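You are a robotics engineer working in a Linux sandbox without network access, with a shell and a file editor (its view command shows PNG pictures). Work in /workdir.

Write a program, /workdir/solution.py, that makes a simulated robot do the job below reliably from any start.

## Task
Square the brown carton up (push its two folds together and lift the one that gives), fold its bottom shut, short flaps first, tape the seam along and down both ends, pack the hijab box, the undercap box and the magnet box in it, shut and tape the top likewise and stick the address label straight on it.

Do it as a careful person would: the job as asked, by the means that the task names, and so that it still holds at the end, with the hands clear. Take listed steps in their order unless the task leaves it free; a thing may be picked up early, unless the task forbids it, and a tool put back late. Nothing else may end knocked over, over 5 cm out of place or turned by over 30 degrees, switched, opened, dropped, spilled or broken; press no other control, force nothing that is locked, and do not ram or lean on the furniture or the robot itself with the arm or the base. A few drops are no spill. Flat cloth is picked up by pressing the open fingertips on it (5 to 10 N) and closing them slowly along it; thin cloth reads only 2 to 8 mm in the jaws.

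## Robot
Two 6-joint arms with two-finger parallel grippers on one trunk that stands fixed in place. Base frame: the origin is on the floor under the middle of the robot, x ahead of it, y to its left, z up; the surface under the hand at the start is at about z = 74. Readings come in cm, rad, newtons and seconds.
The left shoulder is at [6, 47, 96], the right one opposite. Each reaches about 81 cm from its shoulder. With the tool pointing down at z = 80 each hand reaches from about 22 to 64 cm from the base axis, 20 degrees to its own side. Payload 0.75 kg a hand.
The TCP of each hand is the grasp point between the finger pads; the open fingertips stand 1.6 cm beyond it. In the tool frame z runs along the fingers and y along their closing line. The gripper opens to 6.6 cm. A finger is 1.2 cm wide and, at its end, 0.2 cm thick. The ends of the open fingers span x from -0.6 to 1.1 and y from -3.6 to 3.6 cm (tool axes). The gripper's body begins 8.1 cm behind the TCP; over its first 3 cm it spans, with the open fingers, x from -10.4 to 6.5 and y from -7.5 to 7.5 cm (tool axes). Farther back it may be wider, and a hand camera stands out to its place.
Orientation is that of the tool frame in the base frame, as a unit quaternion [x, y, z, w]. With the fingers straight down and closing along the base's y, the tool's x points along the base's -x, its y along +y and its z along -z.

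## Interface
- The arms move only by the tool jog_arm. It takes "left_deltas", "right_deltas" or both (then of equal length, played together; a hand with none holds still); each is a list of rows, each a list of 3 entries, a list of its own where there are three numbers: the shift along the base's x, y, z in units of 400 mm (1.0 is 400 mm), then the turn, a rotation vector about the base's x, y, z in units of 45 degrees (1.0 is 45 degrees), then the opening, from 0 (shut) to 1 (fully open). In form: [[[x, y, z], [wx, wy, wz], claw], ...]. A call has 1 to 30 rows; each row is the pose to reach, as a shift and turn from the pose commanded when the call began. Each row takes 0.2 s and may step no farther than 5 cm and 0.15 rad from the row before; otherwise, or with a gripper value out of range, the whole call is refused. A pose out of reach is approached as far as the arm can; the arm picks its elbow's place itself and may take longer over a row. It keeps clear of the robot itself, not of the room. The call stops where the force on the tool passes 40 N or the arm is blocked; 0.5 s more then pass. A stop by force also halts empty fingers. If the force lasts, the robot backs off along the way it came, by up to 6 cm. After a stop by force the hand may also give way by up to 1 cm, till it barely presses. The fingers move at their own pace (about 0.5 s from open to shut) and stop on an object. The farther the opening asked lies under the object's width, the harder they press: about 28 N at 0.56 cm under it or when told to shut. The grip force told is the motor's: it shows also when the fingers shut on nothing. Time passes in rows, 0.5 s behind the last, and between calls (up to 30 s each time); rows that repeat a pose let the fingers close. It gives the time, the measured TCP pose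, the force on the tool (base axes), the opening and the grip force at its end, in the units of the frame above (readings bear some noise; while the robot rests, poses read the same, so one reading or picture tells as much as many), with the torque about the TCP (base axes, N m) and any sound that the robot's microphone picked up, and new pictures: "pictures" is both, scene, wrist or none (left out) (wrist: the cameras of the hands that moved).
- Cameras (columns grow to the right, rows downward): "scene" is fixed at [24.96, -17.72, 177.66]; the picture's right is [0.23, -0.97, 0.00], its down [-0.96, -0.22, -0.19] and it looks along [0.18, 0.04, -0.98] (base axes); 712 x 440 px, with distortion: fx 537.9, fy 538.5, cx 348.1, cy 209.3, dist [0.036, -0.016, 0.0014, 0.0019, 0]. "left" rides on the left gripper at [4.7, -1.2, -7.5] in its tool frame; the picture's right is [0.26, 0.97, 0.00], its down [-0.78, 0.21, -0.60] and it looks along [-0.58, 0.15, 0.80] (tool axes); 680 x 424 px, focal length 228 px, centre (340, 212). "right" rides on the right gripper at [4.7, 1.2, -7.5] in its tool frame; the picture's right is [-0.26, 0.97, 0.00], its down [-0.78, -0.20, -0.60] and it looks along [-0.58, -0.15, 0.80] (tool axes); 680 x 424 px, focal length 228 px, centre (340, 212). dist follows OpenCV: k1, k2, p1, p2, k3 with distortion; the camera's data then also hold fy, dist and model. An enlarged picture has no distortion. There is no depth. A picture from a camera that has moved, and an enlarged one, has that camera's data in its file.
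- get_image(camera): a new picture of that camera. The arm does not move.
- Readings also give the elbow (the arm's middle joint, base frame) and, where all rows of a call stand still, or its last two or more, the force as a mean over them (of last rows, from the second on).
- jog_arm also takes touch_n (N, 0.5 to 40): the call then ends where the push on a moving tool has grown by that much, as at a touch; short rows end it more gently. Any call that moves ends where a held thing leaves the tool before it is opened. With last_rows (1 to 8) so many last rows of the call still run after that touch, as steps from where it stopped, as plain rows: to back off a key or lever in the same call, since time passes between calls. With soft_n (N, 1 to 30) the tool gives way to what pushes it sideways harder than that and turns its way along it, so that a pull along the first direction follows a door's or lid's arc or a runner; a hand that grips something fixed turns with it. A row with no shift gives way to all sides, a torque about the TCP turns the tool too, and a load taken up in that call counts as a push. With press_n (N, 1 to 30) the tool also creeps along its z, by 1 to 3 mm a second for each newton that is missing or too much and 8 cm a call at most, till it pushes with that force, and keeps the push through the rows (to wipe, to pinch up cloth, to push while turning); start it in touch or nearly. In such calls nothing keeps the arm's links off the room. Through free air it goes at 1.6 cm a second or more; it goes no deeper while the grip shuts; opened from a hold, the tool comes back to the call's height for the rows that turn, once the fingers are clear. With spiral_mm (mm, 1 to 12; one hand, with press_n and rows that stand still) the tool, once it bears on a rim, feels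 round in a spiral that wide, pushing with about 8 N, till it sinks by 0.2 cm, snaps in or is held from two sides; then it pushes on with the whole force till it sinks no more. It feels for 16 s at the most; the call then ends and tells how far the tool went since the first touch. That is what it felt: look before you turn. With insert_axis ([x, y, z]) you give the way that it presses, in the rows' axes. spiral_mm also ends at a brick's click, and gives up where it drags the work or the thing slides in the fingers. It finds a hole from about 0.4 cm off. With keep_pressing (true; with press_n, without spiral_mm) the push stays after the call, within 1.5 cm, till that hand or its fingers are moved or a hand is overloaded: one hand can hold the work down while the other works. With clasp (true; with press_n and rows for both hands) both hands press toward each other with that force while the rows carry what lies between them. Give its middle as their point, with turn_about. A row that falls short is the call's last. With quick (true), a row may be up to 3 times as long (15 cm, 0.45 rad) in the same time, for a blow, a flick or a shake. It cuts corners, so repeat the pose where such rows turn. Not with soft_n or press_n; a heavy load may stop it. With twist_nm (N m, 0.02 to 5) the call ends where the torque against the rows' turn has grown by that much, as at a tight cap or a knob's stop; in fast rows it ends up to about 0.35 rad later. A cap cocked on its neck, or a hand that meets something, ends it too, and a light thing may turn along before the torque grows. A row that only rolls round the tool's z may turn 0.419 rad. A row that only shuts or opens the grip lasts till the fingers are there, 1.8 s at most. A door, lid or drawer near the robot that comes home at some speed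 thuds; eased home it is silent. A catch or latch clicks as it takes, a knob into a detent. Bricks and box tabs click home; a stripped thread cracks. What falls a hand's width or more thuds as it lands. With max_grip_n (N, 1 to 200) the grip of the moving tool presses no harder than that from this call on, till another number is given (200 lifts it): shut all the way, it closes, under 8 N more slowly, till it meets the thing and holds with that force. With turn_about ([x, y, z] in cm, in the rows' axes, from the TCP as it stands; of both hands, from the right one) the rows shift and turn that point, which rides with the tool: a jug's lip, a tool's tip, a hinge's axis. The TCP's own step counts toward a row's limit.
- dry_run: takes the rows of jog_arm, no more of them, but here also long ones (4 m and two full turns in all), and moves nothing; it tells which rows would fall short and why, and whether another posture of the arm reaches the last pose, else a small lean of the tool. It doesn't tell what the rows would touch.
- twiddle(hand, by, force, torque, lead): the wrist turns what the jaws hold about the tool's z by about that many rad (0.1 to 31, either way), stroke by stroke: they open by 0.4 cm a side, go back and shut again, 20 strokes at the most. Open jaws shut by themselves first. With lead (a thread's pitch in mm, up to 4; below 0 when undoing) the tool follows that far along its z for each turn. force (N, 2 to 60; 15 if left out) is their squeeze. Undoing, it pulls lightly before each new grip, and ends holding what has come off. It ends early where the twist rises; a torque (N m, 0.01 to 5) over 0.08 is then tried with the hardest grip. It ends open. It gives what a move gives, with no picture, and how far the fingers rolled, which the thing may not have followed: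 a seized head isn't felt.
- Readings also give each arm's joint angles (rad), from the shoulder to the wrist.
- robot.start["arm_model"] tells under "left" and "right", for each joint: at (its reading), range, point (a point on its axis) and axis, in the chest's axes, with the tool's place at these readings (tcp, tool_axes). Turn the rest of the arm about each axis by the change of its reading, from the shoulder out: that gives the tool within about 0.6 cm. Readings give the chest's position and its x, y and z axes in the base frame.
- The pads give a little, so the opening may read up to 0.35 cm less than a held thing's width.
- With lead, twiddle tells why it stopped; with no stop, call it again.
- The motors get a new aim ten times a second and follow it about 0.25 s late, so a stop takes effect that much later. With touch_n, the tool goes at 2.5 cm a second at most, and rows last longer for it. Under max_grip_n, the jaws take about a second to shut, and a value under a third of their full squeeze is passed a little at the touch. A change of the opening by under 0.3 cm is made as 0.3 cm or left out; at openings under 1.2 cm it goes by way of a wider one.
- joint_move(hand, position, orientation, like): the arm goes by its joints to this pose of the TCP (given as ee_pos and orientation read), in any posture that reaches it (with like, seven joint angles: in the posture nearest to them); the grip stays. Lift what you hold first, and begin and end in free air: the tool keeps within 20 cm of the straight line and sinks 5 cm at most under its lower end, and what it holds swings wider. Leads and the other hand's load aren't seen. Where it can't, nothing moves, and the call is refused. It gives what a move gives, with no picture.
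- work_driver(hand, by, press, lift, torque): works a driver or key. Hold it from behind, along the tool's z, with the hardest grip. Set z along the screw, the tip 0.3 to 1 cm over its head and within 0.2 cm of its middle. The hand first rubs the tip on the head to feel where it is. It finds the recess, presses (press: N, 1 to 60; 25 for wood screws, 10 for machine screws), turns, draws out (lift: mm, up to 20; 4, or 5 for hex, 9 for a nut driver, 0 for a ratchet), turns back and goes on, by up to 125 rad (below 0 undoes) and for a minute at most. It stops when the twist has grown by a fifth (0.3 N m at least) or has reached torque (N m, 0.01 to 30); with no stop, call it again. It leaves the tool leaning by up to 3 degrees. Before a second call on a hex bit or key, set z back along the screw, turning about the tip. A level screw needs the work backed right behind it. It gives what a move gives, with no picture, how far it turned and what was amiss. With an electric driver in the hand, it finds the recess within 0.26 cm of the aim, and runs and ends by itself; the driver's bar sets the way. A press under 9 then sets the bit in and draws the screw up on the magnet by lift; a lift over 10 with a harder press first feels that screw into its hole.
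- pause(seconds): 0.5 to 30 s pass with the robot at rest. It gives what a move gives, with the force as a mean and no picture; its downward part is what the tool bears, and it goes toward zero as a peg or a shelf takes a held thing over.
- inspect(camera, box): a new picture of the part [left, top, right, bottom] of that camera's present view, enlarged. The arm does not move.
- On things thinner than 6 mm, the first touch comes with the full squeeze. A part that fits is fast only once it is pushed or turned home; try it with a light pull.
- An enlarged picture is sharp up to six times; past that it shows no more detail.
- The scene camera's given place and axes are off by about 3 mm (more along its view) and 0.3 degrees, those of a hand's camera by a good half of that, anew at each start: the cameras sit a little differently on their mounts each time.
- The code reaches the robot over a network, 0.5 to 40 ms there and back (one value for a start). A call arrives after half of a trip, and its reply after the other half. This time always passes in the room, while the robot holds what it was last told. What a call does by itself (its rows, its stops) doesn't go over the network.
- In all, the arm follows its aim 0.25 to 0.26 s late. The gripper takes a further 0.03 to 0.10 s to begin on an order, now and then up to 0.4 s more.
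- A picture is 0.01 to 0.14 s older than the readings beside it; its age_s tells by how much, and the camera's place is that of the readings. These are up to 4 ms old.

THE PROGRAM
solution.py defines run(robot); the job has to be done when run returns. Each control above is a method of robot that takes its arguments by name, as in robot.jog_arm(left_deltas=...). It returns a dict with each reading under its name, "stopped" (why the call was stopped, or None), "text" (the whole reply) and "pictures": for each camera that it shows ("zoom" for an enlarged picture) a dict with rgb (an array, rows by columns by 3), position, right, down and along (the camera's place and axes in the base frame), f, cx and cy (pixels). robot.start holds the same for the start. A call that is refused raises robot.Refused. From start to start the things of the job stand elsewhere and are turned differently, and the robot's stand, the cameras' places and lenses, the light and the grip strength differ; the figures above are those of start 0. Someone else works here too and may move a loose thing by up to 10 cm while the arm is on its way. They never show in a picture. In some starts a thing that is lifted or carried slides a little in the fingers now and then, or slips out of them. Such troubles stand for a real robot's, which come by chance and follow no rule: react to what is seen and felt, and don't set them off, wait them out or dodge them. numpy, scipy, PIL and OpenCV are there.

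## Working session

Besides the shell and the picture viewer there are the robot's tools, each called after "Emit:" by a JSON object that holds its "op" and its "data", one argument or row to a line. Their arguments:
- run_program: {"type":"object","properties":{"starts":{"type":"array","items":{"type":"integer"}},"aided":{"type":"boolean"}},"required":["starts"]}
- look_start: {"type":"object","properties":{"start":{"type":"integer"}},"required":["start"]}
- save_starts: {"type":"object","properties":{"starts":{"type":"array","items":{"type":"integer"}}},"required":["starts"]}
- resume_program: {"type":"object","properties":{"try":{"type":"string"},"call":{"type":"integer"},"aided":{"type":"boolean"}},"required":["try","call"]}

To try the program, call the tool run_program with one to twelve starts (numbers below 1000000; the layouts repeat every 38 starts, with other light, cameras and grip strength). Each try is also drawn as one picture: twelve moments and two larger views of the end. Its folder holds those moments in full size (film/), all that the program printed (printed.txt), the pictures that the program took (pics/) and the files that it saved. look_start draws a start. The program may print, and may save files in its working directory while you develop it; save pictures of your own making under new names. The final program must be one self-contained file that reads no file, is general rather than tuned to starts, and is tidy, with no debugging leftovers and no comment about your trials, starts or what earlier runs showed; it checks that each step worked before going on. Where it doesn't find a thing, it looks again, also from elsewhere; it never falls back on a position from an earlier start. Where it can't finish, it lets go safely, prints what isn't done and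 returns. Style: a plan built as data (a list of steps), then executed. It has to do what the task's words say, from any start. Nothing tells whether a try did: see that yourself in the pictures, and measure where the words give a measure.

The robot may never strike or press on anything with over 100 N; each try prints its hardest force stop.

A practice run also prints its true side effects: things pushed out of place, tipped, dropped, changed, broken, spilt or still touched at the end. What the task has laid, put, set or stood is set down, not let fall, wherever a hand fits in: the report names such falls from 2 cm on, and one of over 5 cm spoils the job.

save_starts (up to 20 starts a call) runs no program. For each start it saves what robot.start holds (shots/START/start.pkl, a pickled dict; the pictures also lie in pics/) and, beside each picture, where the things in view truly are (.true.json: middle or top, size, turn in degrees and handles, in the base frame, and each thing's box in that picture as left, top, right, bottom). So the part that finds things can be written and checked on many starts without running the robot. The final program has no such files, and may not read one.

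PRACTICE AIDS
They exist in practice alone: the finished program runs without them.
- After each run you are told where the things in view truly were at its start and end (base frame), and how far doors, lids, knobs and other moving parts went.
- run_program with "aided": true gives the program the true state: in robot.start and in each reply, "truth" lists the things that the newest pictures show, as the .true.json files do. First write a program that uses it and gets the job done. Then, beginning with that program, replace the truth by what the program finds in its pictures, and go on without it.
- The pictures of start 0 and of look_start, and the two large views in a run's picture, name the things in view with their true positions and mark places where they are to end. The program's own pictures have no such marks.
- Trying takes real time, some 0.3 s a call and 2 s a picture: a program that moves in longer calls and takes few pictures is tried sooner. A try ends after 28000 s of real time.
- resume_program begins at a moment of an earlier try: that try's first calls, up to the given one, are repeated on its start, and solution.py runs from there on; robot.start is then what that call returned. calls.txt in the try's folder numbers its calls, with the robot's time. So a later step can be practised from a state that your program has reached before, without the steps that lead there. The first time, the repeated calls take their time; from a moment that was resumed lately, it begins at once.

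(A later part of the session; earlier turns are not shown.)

```bash
cd /workdir/dev; cat lib0.py lib1.py x_open.py
```

```text
import time, math, json
import numpy as np, cv2
from scipy.spatial.transform import Rotation as Rot, Slerp
np.set_printoptions(precision=2, suppress=True, linewidth=160)
X,Y,Z=np.eye(3)
def unit(v):
    v=np.asarray(v,float); return v/np.linalg.norm(v)
def rot(axis,deg): return Rot.from_rotvec(unit(axis)*math.radians(deg)).as_matrix()
def rv(R): return Rot.from_matrix(R).as_rotvec()
def frame(z,y):
    z=unit(z); y=np.asarray(y,float); y=unit(y-z*(y@z)); return np.column_stack([np.cross(y,z),y,z])
DOWN=frame(-Z,Y)
def V(*a): return np.array(a,float)

class Rob:
    def __init__(s,robot,cmd=None):
        s.r=robot; s.last=robot.start; s.cmd={}; s.grip={}
        for h in('left','right'):
            s.cmd[h]=s.pose(h); s.grip[h]=1.0 if s.last[h+'_opening']>6.4 else 0.0
        s.t0=time.time()
    def pose(s,h):
        return V(*s.last[h+'_ee_pos']),Rot.from_quat(s.last[h+'_orientation']).as_matrix()
    def force(s,h): return V(*s.last[h+'_contact_force'])
    def play(s,paths,speed=3.0,turn=0.12,hold=0,verbose=True,**kw):
        """paths: hand -> list of (p,R,grip); all the same length; None keeps."""
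        cur={h:(s.cmd[h][0],s.cmd[h][1],s.grip[h]) for h in paths}
        rows={h:[] for h in paths}
        n=len(next(iter(paths.values())))
        for i in range(n):
            tgt={}
            k=1
            for h in paths:
                w=list(paths[h][i])+[None]*3
                p=cur[h][0] if w[0] is None else V(*w[0]); R=cur[h][1] if w[1] is None else w[1]; g=cur[h][2] if w[2] is None else w[2]
                tgt[h]=(p,R,g)
                k=max(k,math.ceil(np.linalg.norm(p-cur[h][0])/speed-1e-6),math.ceil(np.linalg.norm(rv(R@cur[h][1].T))/turn-1e-6))
            for h in paths:
                p0,R0,g0=cur[h]; p,R,g=tgt[h]; d=rv(R@R0.T)
                for j in range(1,k+1):
                    rows[h].append((p0+(p-p0)*j/k,Rot.from_rotvec(d*j/k).as_matrix()@R0,g))
            cur=tgt
        for h in paths: rows[h]+= [rows[h][-1]]*hold
        N=len(next(iter(rows.values())))
        i=0
        while i<N:
            j=min(N,i+30)
            while any(np.linalg.norm(rv(rows[h][m][1]@s.cmd[h][1].T))>3.0 for h in paths for m in range(i,j)): j-=1
            a={h+'_deltas':[[list((p-s.cmd[h][0])/40),list(rv(R@s.cmd[h][1].T)/(math.pi/4)),float(g)] for p,R,g in rows[h][i:j]] for h in paths}
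            t=time.time()
            s.last=s.r.jog_arm(**a,**kw)
            for h in paths:
                s.cmd[h]=rows[h][j-1][:2]; s.grip[h]=rows[h][j-1][2]
            if s.last['stopped']:
                for h in paths: s.cmd[h]=s.pose(h)
            if verbose: s.report(paths,time.time()-t)
            if s.last['stopped']: return False
            i=j
        return True
    def report(s,hands,dt=0):
        for h in hands:
            p,R=s.pose(h)
            print(f"t={s.last['time']:.1f} ({dt:.1f}s) {h[0]} p={p} e={p-s.cmd[h][0]} eR={np.degrees(rv(R@s.cmd[h][1].T)).round(1)} F={s.force(h).round(1)} op={s.last[h+'_opening']}", (s.last['stopped'] or '')[:110], extra(s.last))
    def go(s,h,p=None,R=None,g=None,**kw): return s.play({h:[(p,R,g)]},**kw)
    def save(s,name='cmd.json'):
        json.dump({h:[s.cmd[h][0].tolist(),s.cmd[h][1].tolist(),s.grip[h]] for h in s.cmd},open(name,'w'))
    def load(s,name):
        d=json.load(open(name))
        for h in d: s.cmd[h]=(V(*d[h][0]),np.array(d[h][1])); s.grip[h]=d[h][2]
    def zoom(s,cam,pt,half):
        """zoom picture round a world point"""
        c=s.cams[cam] if hasattr(s,'cams') else None
KNOWN=('time','left_','right_','chest','left joints allow','right joints allow','stop')
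def extra(r):
    return ' | '.join(l for l in r['text'].split('\n') if l and not l.startswith(KNOWN))
def project(c,P):
    d=np.atleast_2d(P)-c['position']; z=d@c['along']; x=d@c['right']/z; y=d@c['down']/z
    if 'dist' in c:
        k1,k2,p1,p2,k3=c['dist']; r2=x*x+y*y; g=1+k1*r2+k2*r2**2+k3*r2**3
        x,y=x*g+2*p1*x*y+p2*(r2+2*x*x), y*g+p1*(r2+2*y*y)+2*p2*x*y
    return np.stack([c['cx']+c['f']*x,c['cy']+c.get('fy',c['f'])*y],-1)
def zoom_scene(robot,cam,pt,half):
    u,v=project(cam,V(*pt))[0]; r=cam['f']*half/((V(*pt)-cam['position'])@cam['along'])
    H,W=440,712
    box=[max(0,u-r*1.6),max(0,v-r),min(W,u+r*1.6),min(H,v+r)]
    return robot.inspect(camera='scene',box=[int(b) for b in box])
def truth(r,pre='brown'):
    for t in r.get('truth') or []:
        if pre in t['name']: print('   ',t['name'],{k:v for k,v in t.items() if k in('centre','yaw','tilt','now','top','foot_top_z')})
def walls(r):
    o=[]
    for t in r.get('truth') or []:
        if t['name']=='brown carton': o.append(f"C{t['centre']} yaw{t['yaw']} tilt{t['tilt']}")
        elif 'brown' in t['name'] and 'now' in t: o.append(''.join(w[0].upper() if i==0 else w[0] for i,w in enumerate(t['name'].split()[2:])) .replace('f','',0)+f"={t['now']:.0f}")
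    print('     ',' '.join(sorted(o)))
def lean(d,tilt,roll=0):
    """tool leaning its fingers toward d, natural roll (camera under)"""
    d=unit(d); z=-Z*math.cos(math.radians(tilt))+d*math.sin(math.radians(tilt))
    return frame(z,np.cross(Z,d))@rot(Z,roll)
def tip(p,R): return V(*p)-1.6*R[:,2]
def hd(deg): return V(math.cos(math.radians(deg)),math.sin(math.radians(deg)),0)
from kin import *
def T(r,name):
    for t in r.get('truth') or []:
        if t['name']==name: return t
def wall_angle(r):
    for t in r.get('truth') or []:
        if t['name'] in('brown carton left wall','brown carton right wall'): return t['now']
        if t['name']=='brown carton back wall': return 180-t['now']
CAM={'left':(V(4.7,-1.2,-7.5),V(.26,.97,0),V(-.78,.21,-.6),V(-.58,.15,.8)),'right':(V(4.7,1.2,-7.5),V(-.26,.97,0),V(-.78,-.2,-.6),V(-.58,-.15,.8))}
def wcam(b,h):
    p,R=b.pose(h); c=CAM[h]
    return dict(position=p+R@c[0],right=R@unit(c[1]),down=R@unit(c[2]),along=R@unit(c[3]),f=228.,cx=340.,cy=212.)
def zoom_wrist(b,h,pt,half):
    u,v=project(wcam(b,h),V(*pt))[0]
    return b.r.inspect(camera=h,box=[int(max(0,u-half*1.6)),int(max(0,v-half)),int(min(680,u+half*1.6)),int(min(424,v+half))])
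def look(b):
    r=b.r.get_image(camera='scene'); return r
def carton(r):
    t=T(r,'brown carton')
    if t: return V(*t['centre']),t['yaw'],t['tilt']
    t=T(r,'brown carton left wall')
    return None
def settle(b,hs,n=1):
    """hs: hand->target position; corrects the command by the measured error"""
    for _ in range(n):
        b.play({h:[(b.cmd[h][0]+np.clip(p-b.pose(h)[0],-1.5,1.5),None,None)] for h,p in hs.items()},verbose=False)
from lib0 import *
import pickle
DRAG=V(2.2,10,6,3.5,4,3)/1000; SAG=V(.5,-6,-3.5,0,0,0)/1000
LOG=[]
HANDS=('left','right'); STIFF=V(60,265,227,12,40,10)*100
class Bot:
    def __init__(s,robot):
        s.r=robot; s.last=robot.start; s.goal={}; s.cmd={}; s.grip={}; s.q={}; s.drag={}; s.bias={}; s.push={}; s.trim={}; s.point={h:0*Z for h in HANDS}; s.cargo={h:(0,0*Z) for h in HANDS}
        for h in HANDS:
            s.sync(h); s.grip[h]=min(1.,s.last[h+'_opening']/6.59)
        s.verbose=False
    def pose(s,h): return V(*s.last[h+'_ee_pos']),Rot.from_quat(s.last[h+'_orientation']).as_matrix()
    def tip(s,h): p,R=s.pose(h); return p+1.6*R[:,2]
    def force(s,h): return V(*s.last[h+'_contact_force'])
    def qm(s,h): return ik(h,*s.pose(h),joints(s.last,h))[0]
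    def sync(s,h):
        s.goal[h]=s.cmd[h]=s.pose(h); s.q[h]=s.qm(h); s.drag[h]=np.zeros(6); s.bias[h]=SAG.copy(); s.push[h]=np.zeros(3); s.trim[h]=np.zeros(6)
    def play(s,paths,speed=4.0,turn=0.12,hold=0,free=False,**kw):
        cur={h:(*s.goal[h],s.grip[h],s.push[h]) for h in paths}; rows={h:[] for h in paths}
        for i in range(len(next(iter(paths.values())))):
            tgt={}; k=1
            for h in paths:
                w=list(paths[h][i])+[None]*4
                tgt[h]=tuple(c if x is None else x for c,x in zip(cur[h],w))
                k=max(k,math.ceil(np.linalg.norm(tgt[h][0]-cur[h][0])/speed-1e-6),math.ceil(np.linalg.norm(rv(tgt[h][1]@cur[h][1].T))/turn-1e-6),math.ceil(np.linalg.norm(tgt[h][3]-cur[h][3])/2.5))
            for h in paths:
                p0,R0,g0,f0=cur[h]; p,R,g,f=tgt[h]; d=rv(R@R0.T)
                rows[h]+=[(p0+(p-p0)*j/k,Rot.from_rotvec(d*j/k).as_matrix()@R0,g,f0+(f-f0)*j/k) for j in range(1,k+1)]
            cur=tgt
        for h in paths: rows[h]+=[rows[h][-1]]*hold
        N=len(next(iter(rows.values()))); i=0
        while i<N:
            a={h:[] for h in paths}; base=dict(s.cmd); j=i
            while j<N and len(a[h])<27 and all(np.linalg.norm(rv(rows[h][j][1]@base[h][1].T))<2.8 for h in paths):
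                nxt={}
                for h in paths:
                    p,R,g,f=rows[h][j]; s.push[h]=f; q,slack=ik(h,p,R,s.q[h])
                    if slack<0 or (q<LO).any() or (q>HI).any(): s.warn(h,q,slack)
                    s.drag[h]=np.clip(s.drag[h]+(q-s.q[h])/.003,-1,1); s.q[h]=q
                    J=jac(h,q); W,at=s.cargo[h]; wr=np.r_[f+W*Z,np.cross(R@s.point[h],f)+np.cross(R@at,W*Z)]; t=s.trim[h]+J@(DRAG*(1+W/12)*s.drag[h]+s.bias[h]+J.T@wr/STIFF)
                    nxt[h]=(p+t[:3],Rot.from_rotvec(t[3:]).as_matrix()@R); s.goal[h]=(p,R); s.grip[h]=g
                k=max(max(math.ceil(np.linalg.norm(nxt[h][0]-s.cmd[h][0])/4.9),math.ceil(np.linalg.norm(rv(nxt[h][1]@s.cmd[h][1].T))/.148),1) for h in paths)
                for h in paths:
                    p0,R0=s.cmd[h]; d=rv(nxt[h][1]@R0.T)
                    for m in range(1,k+1):
                        p=p0+(nxt[h][0]-p0)*m/k; R=Rot.from_rotvec(d*m/k).as_matrix()@R0
                        a[h].append([((p-base[h][0])/40).tolist(),(rv(R@base[h][1].T)/(math.pi/4)).tolist(),float(s.grip[h])])
                    s.cmd[h]=nxt[h]
                j+=1
            s.last=s.r.jog_arm(**{h+'_deltas':a[h] for h in paths},**kw); i=j
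            LOG.append({h:(s.cmd[h],s.goal[h],s.pose(h),joints(s.last,h),s.drag[h].copy(),s.force(h),V(*s.last[h+'_moment'])) for h in paths})
            if 'out of reach' in s.last['text']:
                print('   REACH',extra(s.last)[:200])
                for h in paths: s.sync(h)
                return False
            if s.last['stopped']:
                print('   STOP',s.last['stopped'][:150])
                for h in HANDS: s.sync(h)
                return False
            if s.verbose: s.report(paths)
        if free:
            for h in paths:
                p,R=s.pose(h); s.trim[h]=s.trim[h]+.8*np.r_[np.clip(s.goal[h][0]-p,-1.5,1.5),np.clip(rv(s.goal[h][1]@R.T),-.06,.06)]
        return True
    def warn(s,h,q,slack):
        if getattr(s,'_w',None)!=s.last['time']: print('   WARN',h,q,round(slack,1)); s._w=s.last['time']
    def go(s,h,p=None,R=None,g=None,f=None,**kw): return s.play({h:[(p,R,g,f)]},**kw)
    def by(s,h,d,**kw): return s.go(h,s.goal[h][0]+d,**kw)
    def settle(s,*hs,n=1):
        for _ in range(n): s.play({h:[()] for h in hs or HANDS},free=True)
    def exact(s,h,axis=Z,tol=.06,n=8):
        for _ in range(n):
            e=s.err(h)@axis
            if abs(e)<tol: return True
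            eq=np.r_[np.linalg.solve(jac(h,s.q[h])[:3,:3],e*axis),0,0,0]
            flip=(eq*s.drag[h]<0)&(np.abs(eq)>.001)
            s.drag[h]=np.where(flip,np.sign(eq)*.5,s.drag[h]); s.bias[h]=s.bias[h]+eq
            s.play({h:[()]})
        return False
    def err(s,h): p,R=s.pose(h); return s.goal[h][0]-p+(s.goal[h][1]-R)@s.point[h]
    def report(s,hands=HANDS):
        for h in hands:
            p,R=s.pose(h)
            print(f"t={s.last['time']:.0f} {h[0]} p={p.round(1)} e={s.err(h).round(1)} eR={np.degrees(rv(s.goal[h][1]@R.T)).round(0)} F={s.force(h).round(0)} op={s.last[h+'_opening']}",extra(s.last))
    def save(s,name='state.pkl'): pickle.dump((s.goal,s.cmd,s.grip,s.q,s.drag,s.bias,s.push),open(name,'wb'))
    def load(s,name): s.goal,s.cmd,s.grip,s.q,s.drag,s.bias,s.push=(pickle.load(open(name,"rb"))+(s.push,))[:7]

def low(R,g):
    o=[1.6*R[:,2]+s*g*3.3*R[:,1] for s in(1,-1)]
    return 1.6*R[:,2] if abs(R[2,1])<.05 else min(o,key=lambda v:v[2])
def cart(r):
    t=T(r,'brown carton')
    if t: c=V(*t['centre']); c[2]=74; return c,t['yaw']
    t=T(r,'brown carton back wall'); a=t['axis']; yaw=math.degrees(math.atan2(a[1],a[0]))%180; yaw=(yaw-90) if yaw<90 else yaw-270
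    c=V(*t['pivot'])-26*hd(yaw); c[2]=74; return c,yaw
def drag(b,to,yaw2):
    b.play({'left':[(V(30,30,100),DOWN)],'right':[(V(28,-50,100),DOWN,1)]})
    c,yaw=cart(look(b)); m=c+7.5*hd(yaw); m2=to+7.5*hd(yaw2)
    R=lean(hd(yaw+180),0); R2=lean(hd(yaw2+180),0)
    b.play({'right':[(m+9*Z,R,1),(m+5*Z,R,1)]},free=True); b.go('right',m+2.2*Z,speed=.8)
    b.go('right',m2+2.2*Z,R2,speed=1,turn=.05); F=b.force('right'); b.by('right',8*Z)
    b.go('right',V(28,-50,100),DOWN); return look(b)

def aim(h,eye,target,upv=Z):
    """tool pose that puts the hand camera at eye, looking at target, camera under the fingers"""
    a=unit(target-eye); rt=unit(np.cross(upv,a)); c=CAM[h]
    Ct=np.column_stack([unit(c[1]),np.cross(unit(c[3]),unit(c[1])),unit(c[3])]); R=np.column_stack([rt,np.cross(a,rt),a])@Ct.T
    R=Rot.from_matrix(R).as_matrix(); return eye-R@c[0],R
from lib1 import *
def rep(b,tag):
      r=look(b); t=T(r,'brown carton')
      print(tag,f"a={wall_angle(r)} t{t and t['tilt']} c={t and t['centre']} F{b.force('right').round(0)} e={b.err('right').round(1)}"); return r
def square(b,tops=(135,)):
  r=drag(b,V(41,-13,74),-90)
  for rh in[.88,.8,.96,.88]:
    c,yaw=cart(r); u=hd(yaw); n=np.cross(Z,u); A=c-11*u-1*n; C=c+26*u-1*n
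    RL=lean(u,36,-90); RR=lean(-u,20,90); a=A-1*u-low(RL,0); cc=C+1.2*u-low(RR,.6)
    b.play({'left':[(a+7*Z,RL,0),(a+1.5*Z,RL,0)],'right':[(cc+7*Z,RR,.6),(cc+1.5*Z,RR,.6)]},free=True)
    b.settle()
    b.play({h:[(b.goal[h][0]-2.1*Z,None,None)] for h in HANDS},speed=.6)
    pL=b.pose('left')[0]; pR=b.pose('right')[0]
    b.play({'left':[(pL-.3*Z,)],'right':[(pR+rh*Z,)]},speed=.7)
    for k in range(3): b.by('right',-.65*u); b.exact('right')
    b.by('right',-1.8*u,speed=.7)
    rep(b,'push'); C0=b.pose('right')[0]; B=C0-15*u-.52*Z
    arc=lambda th,pre: B+(15-pre)*(u*math.cos(math.radians(th))+Z*math.sin(math.radians(th)))
    b.go('right',arc(14,1.8),speed=.6)
    b.go('right',arc(14,0)-4*u,speed=.6); r=rep(b,'ramp')
    if wall_angle(r)>5: break
    b.play({'left':[(pL+.5*Z,),(pL-1*u+8*Z,)],'right':[(pR+1*Z,),(pR+1*u+8*Z,)]},speed=1.5); r=look(b)
  b.play({'right':[(arc(th,pre)-.5*u,) for th,pre in((25,2.8),(40,2.2),(60,1.4),(75,1.3),(86,1.3))]},speed=1.2)
  b.play({'left':[(b.goal['left'][0]-2*u+1*Z,),(b.goal['left'][0]-14*u+14*Z,)]})
  b.play({'right':[(arc(t,1.3),) for t in range(95,134,4)]+[(arc(134,1.2),)]},speed=1.5); rep(b,134)
  b.last=b.r.pause(seconds=30); rep(b,'held')
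  b.play({'right':[(arc(t,0),) for t in range(130,89,-10)]+[(arc(85,-1.5),),(arc(80,-6),)]},speed=1.5)
  rep(b,'free'); b.last=b.r.pause(seconds=20)
  home(b); return rep(b,'free')
def home(b):
    b.play({'left':[(V(28,25,104),lean(-Y,30),.6)],'right':[(V(28,-42,104),lean(Y,10),.6)]})
def parts(r):
    o={}
    for t in r.get('truth') or []:
        if t['name'].startswith('brown'): o[t['name'][13:] or 'front wall']=t
    return o
def show(r,tag=''):
    p=parts(r); print(tag,' '.join(f"{''.join(w[0] for w in k.split())}={t['now']:.0f}" for k,t in sorted(p.items()) if 'now' in t),[(k[0],t['centre']) for k,t in p.items() if k.endswith('wall')][:2],[(t['yaw'],t['tilt']) for k,t in p.items() if k=='front wall'])
def clasp(m,u,ph,pre,t0=25,off=0):
    """both hands' poses round the middle m"""
    o={}
    for h,d in(('left',u),('right',-u)):
        R=rot(-u,ph)@lean(d,90-t0*math.cos(math.radians(ph))); o[h]=(m-(11.35-pre)*d-1.6*R[:,2],R,1)
    return o
def both(b,ws,**kw): return b.play({h:[w[h] for w in ws] for h in HANDS},**kw)
def standup(b,r,to):
    c,yaw=cart(r); u=hd(yaw); m=c+7.85*Z
    both(b,[clasp(m+14*Z,u,0,-6),clasp(m,u,0,-2)],free=True); b.settle()
    both(b,[clasp(m,u,0,1.8)],speed=1); b.report()
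    hi=V(*to[:2],74+16.3)
    both(b,[clasp(m+8*Z,u,0,1.8),clasp(hi,-Y,0,1.8)],speed=2); show(look(b),'lift')
    both(b,[clasp(hi,-Y,ph,1.8) for ph in range(10,91,10)]); show(look(b),'turned'); b.report()
    lo=V(*to[:2],74+12.5)
    both(b,[clasp(lo,-Y,90,1.8)],speed=1); b.report()
    both(b,[clasp(lo,-Y,90,-3)],speed=1.5); show(look(b),'let go')
    both(b,[clasp(lo+14*Z,-Y,0,-8)])
```

```bash
cd /workdir/dev; cat x_work.py x_tape.py
```

```text
from x_gun import *
O=0*Z
def cl(m,u,ph,gap=0,F=0,t0=8):
    o={}
    for h,d in(('left',u),('right',-u)):
        R=rot(-u,ph)@lean(d,90-t0*math.cos(math.radians(ph))); o[h]=(m-(11.35+gap)*d-1.6*R[:,2],R,1,F*d)
    return o
def standup(b,c,u,to,u2):
    m=c+8.3*Z
    both(b,[cl(m+14*Z,u,0,6),cl(m,u,0,2)],free=True); b.settle()
    both(b,[cl(m,u,0),cl(m,u,0,F=6)],speed=1); b.report()
    hi=to+17*Z
    both(b,[cl(m+8*Z,u,0,F=6),cl(hi,u2,0,F=6)],speed=2); show(look(b),'lift')
    both(b,[cl(hi,u2,ph,F=6) for ph in range(10,91,10)]); show(look(b),'turned')
    lo=to+12.5*Z
    both(b,[cl(lo,u2,90,F=6)],speed=1); b.report()
    both(b,[cl(lo,u2,90),cl(lo,u2,90,3)],speed=1); show(look(b),'let go')
    both(b,[cl(lo+15*Z,u2,0,9,t0=40)])
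def crease(b,c,u,zh,angle=147):
    n=np.cross(Z,u)
    def P(inw,upw,F=0,Fz=0,g=1):
        o=crease_pose(c,u,zh,inw,upw,g); return {h:o[h]+(F*d-Fz*Z,) for h,d in(('left',u),('right',-u))}
    both(b,[P(-7,10),P(-7,6)],free=True); b.settle()
    both(b,[P(-4.5,5.7),P(-3.4,5.5,2),P(-1,4.5,2,2),P(1,2.7,1,3),P(1.6,.5,0,3),P(1.4,-2.8,0,3)],speed=1.5); show(look(b),'down'); b.report()
    w={h:.55+(zh-b.tip(h)[2]+.4)*math.tan(math.radians(180-angle)) for h in HANDS}
    both(b,[{h:P(w[h]/2-.2,-2.8,0,2,(6.6+(w[h]-6.6)*k)/6.6)[h] for h in HANDS} for k in(.3,.6,1)],hold=4); show(look(b),'pinch'); b.report()
    b.last=b.r.pause(seconds=10)
    both(b,[P(1.2,-2.8)],hold=2); both(b,[P(1.2,2),P(-5,11)],speed=2); show(look(b),'free')
def long2(c,u,zh,th,F=0,r=5.5):
    o={}; n=np.cross(Z,u); s,k=sc(th)
    for h,e,head,roll,tl in(('left',-n,-10,-90,48),('right',n,115,90,35)):
        tip=c+(zh-74)*Z-7.7*e+r*(s*e+k*Z)+(-k*e*.5+s*Z*.15)
        R=lean(rot(Z,head)@u,tl,roll); o[h]=(tip-1.6*R[:,2],R,0,F*(k*e-s*Z))
    return o
def fold_long(b,c,u,zh):
    both(b,[up(long2(c,u,zh,-20),4.5*Z),long2(c,u,zh,-20)],free=True); b.settle()
    for a,e in((0,30),(40,70),(80,90)):
        both(b,[long2(c,u,zh,t,3.5) for t in range(a,e+1,10)],speed=1.5); show(look(b),e); print(b.err('left').round(1),b.err('right').round(1))
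    b.last=b.r.pause(seconds=10)
    both(b,[long2(c,u,zh,t) for t in range(80,29,-10)],speed=1.5); show(look(b),'back')
    both(b,[up(long2(c,u,zh,20),4*Z)]); home(b)
def flipped(tilt=14,a=-3.7): return V(a,-1.8,-.3),lean(X,tilt,180)
def swingq(b,h,q1,n=14,**kw):
    q0=b.q[h]; return b.play({h:[fk(h,q0+(q1-q0)*k/n) for k in range(1,n+1)]},**kw)
def take_gun2(b,G,yaw,H):
    Rg=gframe(yaw); p=G+Rg@H[0]; R=Rg@H[1]
    q=ik('right',p+14*Z,R)[0]; print(q,ik('right',p,R,q)); swingq(b,'right',q)
    b.play({'right':[(p-6*R[:,2],R,.8)]},free=True); b.settle('right')
    b.go('right',p,R,speed=1.5); b.settle('right')
    b.go('right',g=0,hold=4,max_grip_n=200); b.report(['right'])
    b.go('right',p+4*Z,f=4*Z,speed=1); b.report(['right']); print(gun(look(b)))
    b.go('right',p+26*Z-8*X,speed=2)

def staged(b,h,q1,**kw):
    """roll first, then the arm, last the wrist bend"""
    q=b.q[h].copy(); qa=q.copy(); qa[5]=q1[5]+q1[3]; ok=swingq(b,h,qa,n=10,**kw)
    qb=q1.copy(); qb[4]=.6; qb[3]=0; qb[5]=qa[5]; qb[2]=min(qb[2],1.9); ok=ok and swingq(b,h,qb,n=8,**kw)
    return ok
def give(b,h,d):
    J=jac(h,b.q[h])[:3]; return d@(J/STIFF)@J.T@d
def shove(b,poses,F0,Fmax,tol=.7,tries=3,**kw):
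    """poses: list of hand->(p,R,g,dir); the push along dir grows till the hand keeps up"""
    F={h:F0 for h in poses[0]}
    for w in poses:
        for k in range(tries):
            if not b.play({h:[w[h][:3]+(F[h]*w[h][3],)] for h in w},**kw): return False
            lag={h:b.err(h)@w[h][3] for h in w}
            print('  ',{h[0]:(round(F[h],1),round(lag[h],1)) for h in w},end='')
            for h in w: F[h]=np.clip(F[h]+np.clip(.7*lag[h]/give(b,h,w[h][3]),-2.5,2.5),0,Fmax)
            if max(lag.values())<tol: break
        print()
    return True
def long2(c,u,zh,th,F=0,r=5.6):
    o={}; n=np.cross(Z,u); s,k=sc(th)
    for h,e,head,roll,tl,s0 in(('left',-n,-30,-90,46,1.5),('right',n,115,90,35,0)):
        tip=c+(zh-74)*Z-7.7*e+r*(s*e+k*Z)+(-k*e*.6+s*Z*.15)+s0*u
        R=lean(rot(Z,head)@u,tl,roll); o[h]=(tip-1.6*R[:,2],R,0,F*(k*e-s*Z))
    return o
def fold_long(b,c,u,zh):
    both(b,[up(long2(c,u,zh,-20),4.5*Z),long2(c,u,zh,-20)],free=True); b.settle()
    both(b,[long2(c,u,zh,-3)],speed=1.5)
    shove(b,[long2(c,u,zh,t,1) for t in(12,26,40,55,70,82,90)],4.5,10,speed=1.5); show(look(b),90)
    b.last=b.r.pause(seconds=10)
    both(b,[long2(c,u,zh,t) for t in range(80,29,-10)],speed=1.5); show(look(b),'back')
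    both(b,[up(long2(c,u,zh,20),4*Z)]); home(b)
def posture(h,poses):
    """the posture at the first pose from which the whole run of poses is best followed"""
    P=[poses[0]]
    for (p0,R0),(p,R) in zip(poses,poses[1:]):
        d=rv(R@R0.T); k=max(1,math.ceil(max(np.linalg.norm(p-p0)/3,np.linalg.norm(d)/.1)))
        P+=[(p0+(p-p0)*j/k,Rot.from_rotvec(d*j/k).as_matrix()@R0) for j in range(1,k+1)]
    o=[]
    for q in branches(h,*P[0]):
        Q,m,w,s=follow(h,P,q); o.append((min((Q-LO)[:,3:].min(),(HI-Q)[:,3:].min(),.6)-.05*np.abs(Q[:,3]).mean(),Q[0],m,w,s))
    o=max(o,key=lambda x:x[0]); print('   posture',h,o[1].round(1),f'm{o[2]:.2f} w{o[3]:.2f} s{o[4]:.0f}'); return o[1]
def jline(h,qs,step=4.,turn=.13):
    out=[]
    for a,e in zip(qs,qs[1:]):
        S=[fk(h,a+(e-a)*k/20) for k in range(21)]
        k=max(1,math.ceil(20*max(max(np.linalg.norm(y[0]-x[0])/step,np.linalg.norm(rv(y[1]@x[1].T))/turn) for x,y in zip(S,S[1:]))))
        out+=[fk(h,a+(e-a)*j/k) for j in range(1,k+1)]
    return out
def route(q0,q1):
    if q0[4]*q1[4]>0: return [q0,q1]
    a=q0.copy(); a[[3,5]]=q1[[3,5]] if q0[4]>0 else q0[[3,5]]; a[4]=math.copysign(.35,q0[4]); e=a.copy(); e[4]=-a[4]
    a[:3]=e[:3]=q0[:3] if q0[4]>0 else q1[:3]
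    return [q0,a,e,q1]
def transit(b,qs,g={},turn=.13):
    L={h:jline(h,route(b.q[h],q),turn=turn) for h,q in qs.items()}; n=max(map(len,L.values()))
    ok=b.play({h:[l[min(i,len(l)-1)]+(g.get(h),0*Z) for i in range(n)] for h,l in L.items()},speed=4.5,turn=.14,free=True)
    for h,q in qs.items():
        if np.abs(joints(b.last,h)-q).max()>.3: print('   BRANCH',h,joints(b.last,h),q)
    return ok
def begin(b,ws): return transit(b,{h:posture(h,[w[h][:2] for w in ws]) for h in ws[0]},{h:ws[0][h][2] for h in ws[0]})
def home(b):
    transit(b,{'left':ik('left',V(28,25,104),lean(-Y,30))[0],'right':ik('right',V(28,-42,104),lean(Y,10))[0]})
def standup(b,c,u,to,u2):
    m=c+8.3*Z; hi=to+17*Z; lo=to+12.5*Z
    A=[cl(m+16*Z,u,0,7),cl(m,u,0,2)]; B=[cl(m+8*Z,u,0,F=6),cl(hi,u2,0,F=6)]; C=[cl(hi,u2,ph,F=6) for ph in range(10,91,10)]
    begin(b,A+B+C); both(b,A[1:],free=True); b.settle()
    both(b,[cl(m,u,0),cl(m,u,0,F=6)],speed=1)
    both(b,B,speed=2); show(look(b),'lift')
    both(b,C); show(look(b),'turned')
    both(b,[cl(lo,u2,90,F=6)],speed=1)
    both(b,[cl(lo,u2,90),cl(lo,u2,90,3)],speed=1); show(look(b),'let go')
    both(b,[cl(lo+18*Z,u2,90,7)]); home(b)
def glide(b,routes,g={},turn=.13):
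    L={h:jline(h,qs,turn=turn) for h,qs in routes.items()}; n=max(map(len,L.values()))
    return b.play({h:[l[min(i,len(l)-1)]+(g.get(h),0*Z) for i in range(n)] for h,l in L.items()},speed=4.5,turn=.14,free=True)
def transit(b,qs,g={},turn=.13):
    R={h:route(b.q[h],q) for h,q in qs.items()}; cross=[h for h in R if len(R[h])>2]
    if cross: glide(b,{h:R[h][:2] for h in cross},g,turn)
    for h in cross:
        p,M=fk(h,R[h][2]); b.last=b.r.joint_move(hand=h,position=p.tolist(),orientation=Rot.from_matrix(M).as_quat().tolist(),like=np.insert(R[h][2],2,0).tolist()); b.sync(h); b.cmd[h]=b.goal[h]=(p,M)
    ok=glide(b,{h:[b.q[h],q] for h,q in qs.items()},g,turn)
    for h,q in qs.items():
        if np.abs(joints(b.last,h)-q).max()>.3: print('   BRANCH',h,joints(b.last,h),q)
    return ok
def hold1(b,c,u,zt,s=-6,F=10):
    R=lean(u,45); p=c+s*u+(zt-74)*Z-1.6*R[:,2]
    begin(b,[{'left':(p+12*Z-5*u,R,1)},{'left':(p,R,1)}]); b.go('left',p+7*Z,R,free=True); b.settle('left')
    b.go('left',p+1.5*Z,f=-4*Z,speed=1.5); b.go('left',p,f=-F*Z,speed=1); b.report(['left'])
def hold2(b,c,u,zt,s=-3,F=10):
    n=np.cross(Z,u); R=lean(rot(Z,-55)@u,50); p=c+s*u+5.9*n+(zt-74)*Z-1.6*R[:,2]
    b.play({'left':[(b.goal['left'][0]+1*Z,None,None,0*Z),(b.goal['left'][0]+5*Z-3*u,None,0),(p+5*Z-6*u+2*n,R),(p+3*Z,R)]},free=True); b.settle('left')
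    b.go('left',p,f=-F*Z,speed=1); b.report(['left'])
READY=V(.1,-.35,2.0)
def route(q0,q1):
    if q0[4]*q1[4]>0: return [q0,q1]
    k=q1 if q0[4]>0 else q0
    a=np.r_[READY,k[3],math.copysign(.3,q0[4]),k[5]]; e=a.copy(); e[4]=-a[4]
    return [q0,a,e,q1]
def view_wall(b,h,c,d,zt):
    n=np.cross(Z,d); p,R=aim(h,c+29*d+(zt-70)*Z,c+11*d+(zt-78)*Z); begin(b,[{h:(p+8*Z,R,1)}]); b.go(h,p,R); zoom_wrist(b,h,c+11*d+(zt-78)*Z,100)
def armed(b,H):
    b.point['right']=H[1].T@(ROLLER-H[0]); b.cargo['right']=(4.5,H[1].T@(V(2,0,0)-H[0])); b.bias['right']=SAG.copy()
def taper(b,H,c,u,zt,off):
    n=np.cross(Z,u)
    def W(s,z,be,fu=0,fz=0): return (c+(s-off[0])*u-off[1]*n+(zt-74+z-off[2])*Z,use_frame(u,be),fu*u+fz*Z)
    def mv(tag,*ws,**kw):
        carry(b,H,[W(*w) for w in ws],speed=1.2,turn=.06,**kw); print('e',local(0*Z,u,0,b.err('right')),end=' '); r=gstate(b,H,zt,tag); return r
    return mv
def shift(b,c,u,to,u2,z):
    m=c+(z-74)*Z; m2=to+(z-74)*Z; a0=math.degrees(math.atan2(u[1],u[0])); a1=math.degrees(math.atan2(u2[1],u2[0]))
    A=[cl(m+17*Z,u,0,6,t0=25),cl(m+2*Z,u,0,4),cl(m,u,0,2)]; B=[cl(m+(m2-m)*k/6+1.5*Z,hd(a0+(a1-a0)*k/6),0,F=5) for k in range(7)]
    E=[cl(m2,u2,0),cl(m2,u2,0,3),cl(m2+18*Z,u2,0,5,t0=25)]
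    begin(b,A+B+E); both(b,A[1:],free=True); b.settle()
    both(b,[cl(m,u,0),cl(m,u,0,F=5)],speed=1)
    both(b,B,speed=2,turn=.08); show(look(b),'moved'); both(b,[cl(m2-.3*Z,u2,0,F=5)],speed=1)
    both(b,E[:2],speed=1); both(b,E[2:]); home(b); show(look(b),'set')
def tape_pass(b,H,c,u,zt,off,bn=-45,bf=62,F=6):
    n=np.cross(Z,u); off=off.copy()
    def W(s,z,be,fu=0,fz=0): return (c+(s-off[0])*u-off[1]*n+(zt-74+z-off[2])*Z,use_frame(u,be),fu*u+fz*Z)
    def mv(tag,*ws,**kw):
        ok=carry(b,H,[W(*w) for w in ws],speed=1.2,turn=.06,**kw); e=local(0*Z,u,0,b.err('right')); print('e',e,end=' '); gstate(b,H,zt,tag)
        b.trim['right'][:3]+=.7*e[1]*n; return e
    mv('near',(16.5,-5.5,bn)); b.settle('right',n=2)
    e=mv('press',(12.5,-5.5,bn),(12.5,-5.5,bn,-F)); off[0]+=e[0]; b.trim['right'][:3]+=0*u
    e=mv('up',(12.5,-3,bn,-F)); b.trim['right'][2]+=.7*e[2]
    e=mv('up',(12.5,-.6,bn,-F,1))
    mv('over',(12.5,.5,bn,-3,1),(12.2,1.8,bn+10,-1,1),(10.8,2.2,-20))
    e=mv('land',(10.3,1.2,-10,0,-3),(10,1.2,0,0,-F)); off[2]+=e[2]
    mv('top',(5,1.2,10,-1,-F-1)); mv('top',(1,1.2,10,-1,-F-1))
    hold2(b,c,u,zt)
    mv('top2',(-5,1.2,25,-1,-F)); e=mv('top2',(-9.8,1.2,45,-1,-F)); b.trim['right'][:3]+=.7*e[0]*u
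    mv('edge',(-11.2,1.2,50,-1,-3),(-12.4,.9,bf-5,0,-1),(-12.8,0,bf,0,0))
    e=mv('wall',(-12.5,-.8,bf,2,0),(-12.5,-1.2,bf,F,0)); off[0]+=e[0]
    mv('down',(-12.5,-5.5,bf,F,-1))
    for be in(50,42,34):
        mv(f'cut{be}',(-12.5,-5.5,be,F,0))
        if 'snap' in b.last['text']: break
    mv('off',(-12.5,-5.5,45),(-15,-5,45),(-15,4,35))

SIG=V(15,250,140,6,15,5)
def feel(b,h,way='read',full=False):
    q=b.qm(h); J=jac(h,q); R=b.pose(h)[1]; W,at=b.cargo[h]
    if way=='read': tau=J.T@np.r_[b.force(h),100*V(*b.last[h+'_moment'])]
    else: tau=STIFF*(q-ik(h,*b.cmd[h],q)[0]+SAG)
    tau=tau+STIFF*DRAG*b.drag[h]+J.T@np.r_[W*Z,np.cross(R@at,W*Z)]
    r=R@b.point[h]; A=(J[:3]+np.cross(J[3:].T,r).T).T
    F=np.linalg.lstsq(A/SIG[:,None],tau/SIG,rcond=None)[0]
    return (F,tau-A@F) if full else F
from x_work import *
class Gun:
    def __init__(s,b,H,c,u,zt,off):
        s.b,s.H,s.c,s.u,s.zt,s.off=b,H,c,u,zt,off.copy(); s.n=np.cross(Z,u); s.M=np.array([u,s.n,Z]); s.zero=np.zeros(3)
    def W(s,x,z,be,fu=0,fz=0): return (s.c+(s.zt-74)*Z+(V(x,0,z)-s.off)@s.M,use_frame(s.u,be),fu*s.u+fz*Z)
    def at(s): return s.M@(roller_now(s.b,s.H)-s.c-(s.zt-74)*Z)+s.off
    def F(s): return s.M@feel(s.b,'right','defl')-s.zero
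    def give(s,d):
        b=s.b; J=jac('right',b.q['right']); r=b.goal['right'][1]@b.point['right']; A=J[:3]+np.cross(J[3:].T,r).T; d=d@s.M
        return d@(A/STIFF)@A.T@d
    def mv(s,*ws,tag='',**kw):
        ok=carry(s.b,s.H,[s.W(*w) for w in ws],speed=1.2,turn=.06,**kw)
        print(tag,tuple(round(float(x),1) for x in ws[-1]),'at',s.at().round(1),'F',s.F().round(1),extra(s.b.last)); return ok
    def press(s,x,z,be,fu,fz,tol=1.2,tries=3,tag=''):
        """go there and trim the push"""
        f=V(fu,0,fz); d=unit(f)
        for k in range(tries):
            s.mv((x,z,be,fu,fz),tag=tag); e=np.linalg.norm(f)+s.F()@d
            s.off-=np.clip(.8*e*s.give(d),-1.2,1.2)*d
            s.b.trim['right'][:3]-=.5*s.at()[1]*s.n
            if abs(e)<tol: break
    def true(s,tag=''): gstate(s.b,s.H,s.zt,tag)
    def zoom(s): r=look(s.b); zoom_scene(s.b.r,r['pictures']['scene'],s.c+(s.zt-74)*Z,12)

def feel(b,h,none=None):
    q=b.qm(h); J=jac(h,q); R=b.pose(h)[1]; W,at=b.cargo[h]
    tau=STIFF*(q-ik(h,*b.cmd[h],q)[0]+SAG+DRAG*b.drag[h])+J.T@np.r_[W*Z,np.cross(R@at,W*Z)]
    A=(J[:3]+np.cross(J[3:].T,R@b.point[h]).T).T/SIG[:,None]; tau=tau/SIG
    if none is not None: A=np.vstack([A,none/1.5]); tau=np.r_[tau,0]
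    return np.linalg.lstsq(A,tau,rcond=None)[0]
class Gun(Gun):
    def F(s): return s.M@feel(s.b,'right',s.n)-s.zero
    def to(s,p,be,f,tag=''):
        s.p=p; s.be=be; return s.mv((p[0],p[2],be,f[0],f[2]),tag=tag)
    def lay(s,p,be,nrm,F=6,tries=3,tag='',tol=1.3):
        for k in range(tries):
            s.to(p,be,-F*nrm,tag); e=F-s.F()@nrm
            s.off+=np.clip(.8*e*s.give(nrm),-1.5,1.5)*nrm
            s.b.trim['right'][:3]-=.5*s.at()[1]*s.n
            if abs(e)<tol: break
    def corner(s,t,nrm,F=6):
        ref=s.at()@nrm; p=s.p
        for k in range(12):
            p=p+.6*t; s.to(p,s.be,-F*nrm,'corner')
            if ref-s.at()@nrm>1.0 and s.F()@nrm<2.8: break
        return s.at()*V(1,0,1)
def run_tape(g,bn=-25,bf=63):
    b=g.b; U=X; W_=Z
    g.mv((16,-5,bn)); b.settle('right',n=2); g.mv((13.5,-5,bn))
    for z in(-5,-3.5,-2): g.lay(V(12.5,0,z),bn,U,tag='near')
    p=g.corner(Z,U); g.true()
    g.off-=p-V(10,0,1.2); g.lay(V(9.8,0,1.2),bn,Z,tag='land'); g.true()
    for x,be in((8,-15),(5.5,0),(3,10)): g.lay(V(x,0,1.2),be,Z,tries=2,tag='top')
    hold2(b,g.c,g.u,g.zt)
    for x,be in((0,25),(-3,40),(-6,55),(-8.5,bf)): g.lay(V(x,0,1.2),be,Z,tries=2,tag='top')
    g.true(); p=g.corner(-U,Z); g.true()
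    g.off-=p-V(-12.5,0,-1.3); g.lay(V(-12.5,0,-1.5),bf,-U,tag='far'); g.true()
    for z in(-3.3,-5): g.lay(V(-12.5,0,z),bf,-U,tag='far')
    g.true()
    for be in(52,44,36,28):
        g.lay(V(-12.5,0,-5),be,-U,tries=1,tag='cut')
        if 'snap' in b.last['text']: break
    g.true(); g.mv((-12.5,-5,be),(-15,-5,be),(-15,4,35))
def put_gun(b,G,yaw,H):
    Rg=gframe(yaw); p=G+Rg@H[0]; R=Rg@H[1]
    b.trim['right'][:]=0
    transit(b,{'right':ik('right',p+20*Z-6*X,R)[0]}); b.go('right',p+4*Z,R,free=True); b.settle('right'); print(gun(look(b)))
    b.point['right']=b.cargo['right'][1]
    for k in range(8):
        b.go('right',p+(3-.7*k)*Z,speed=.7); F=feel(b,'right'); print(k,F.round(1),b.err('right').round(1))
        if F[2]>3: break
    print(gun(look(b))); b.cargo['right']=(0,O); b.point['right']=O
    b.go('right',*b.pose('right'),.8,hold=2); b.by('right',-8*R[:,2]); b.by('right',12*Z); print(gun(look(b)))
```

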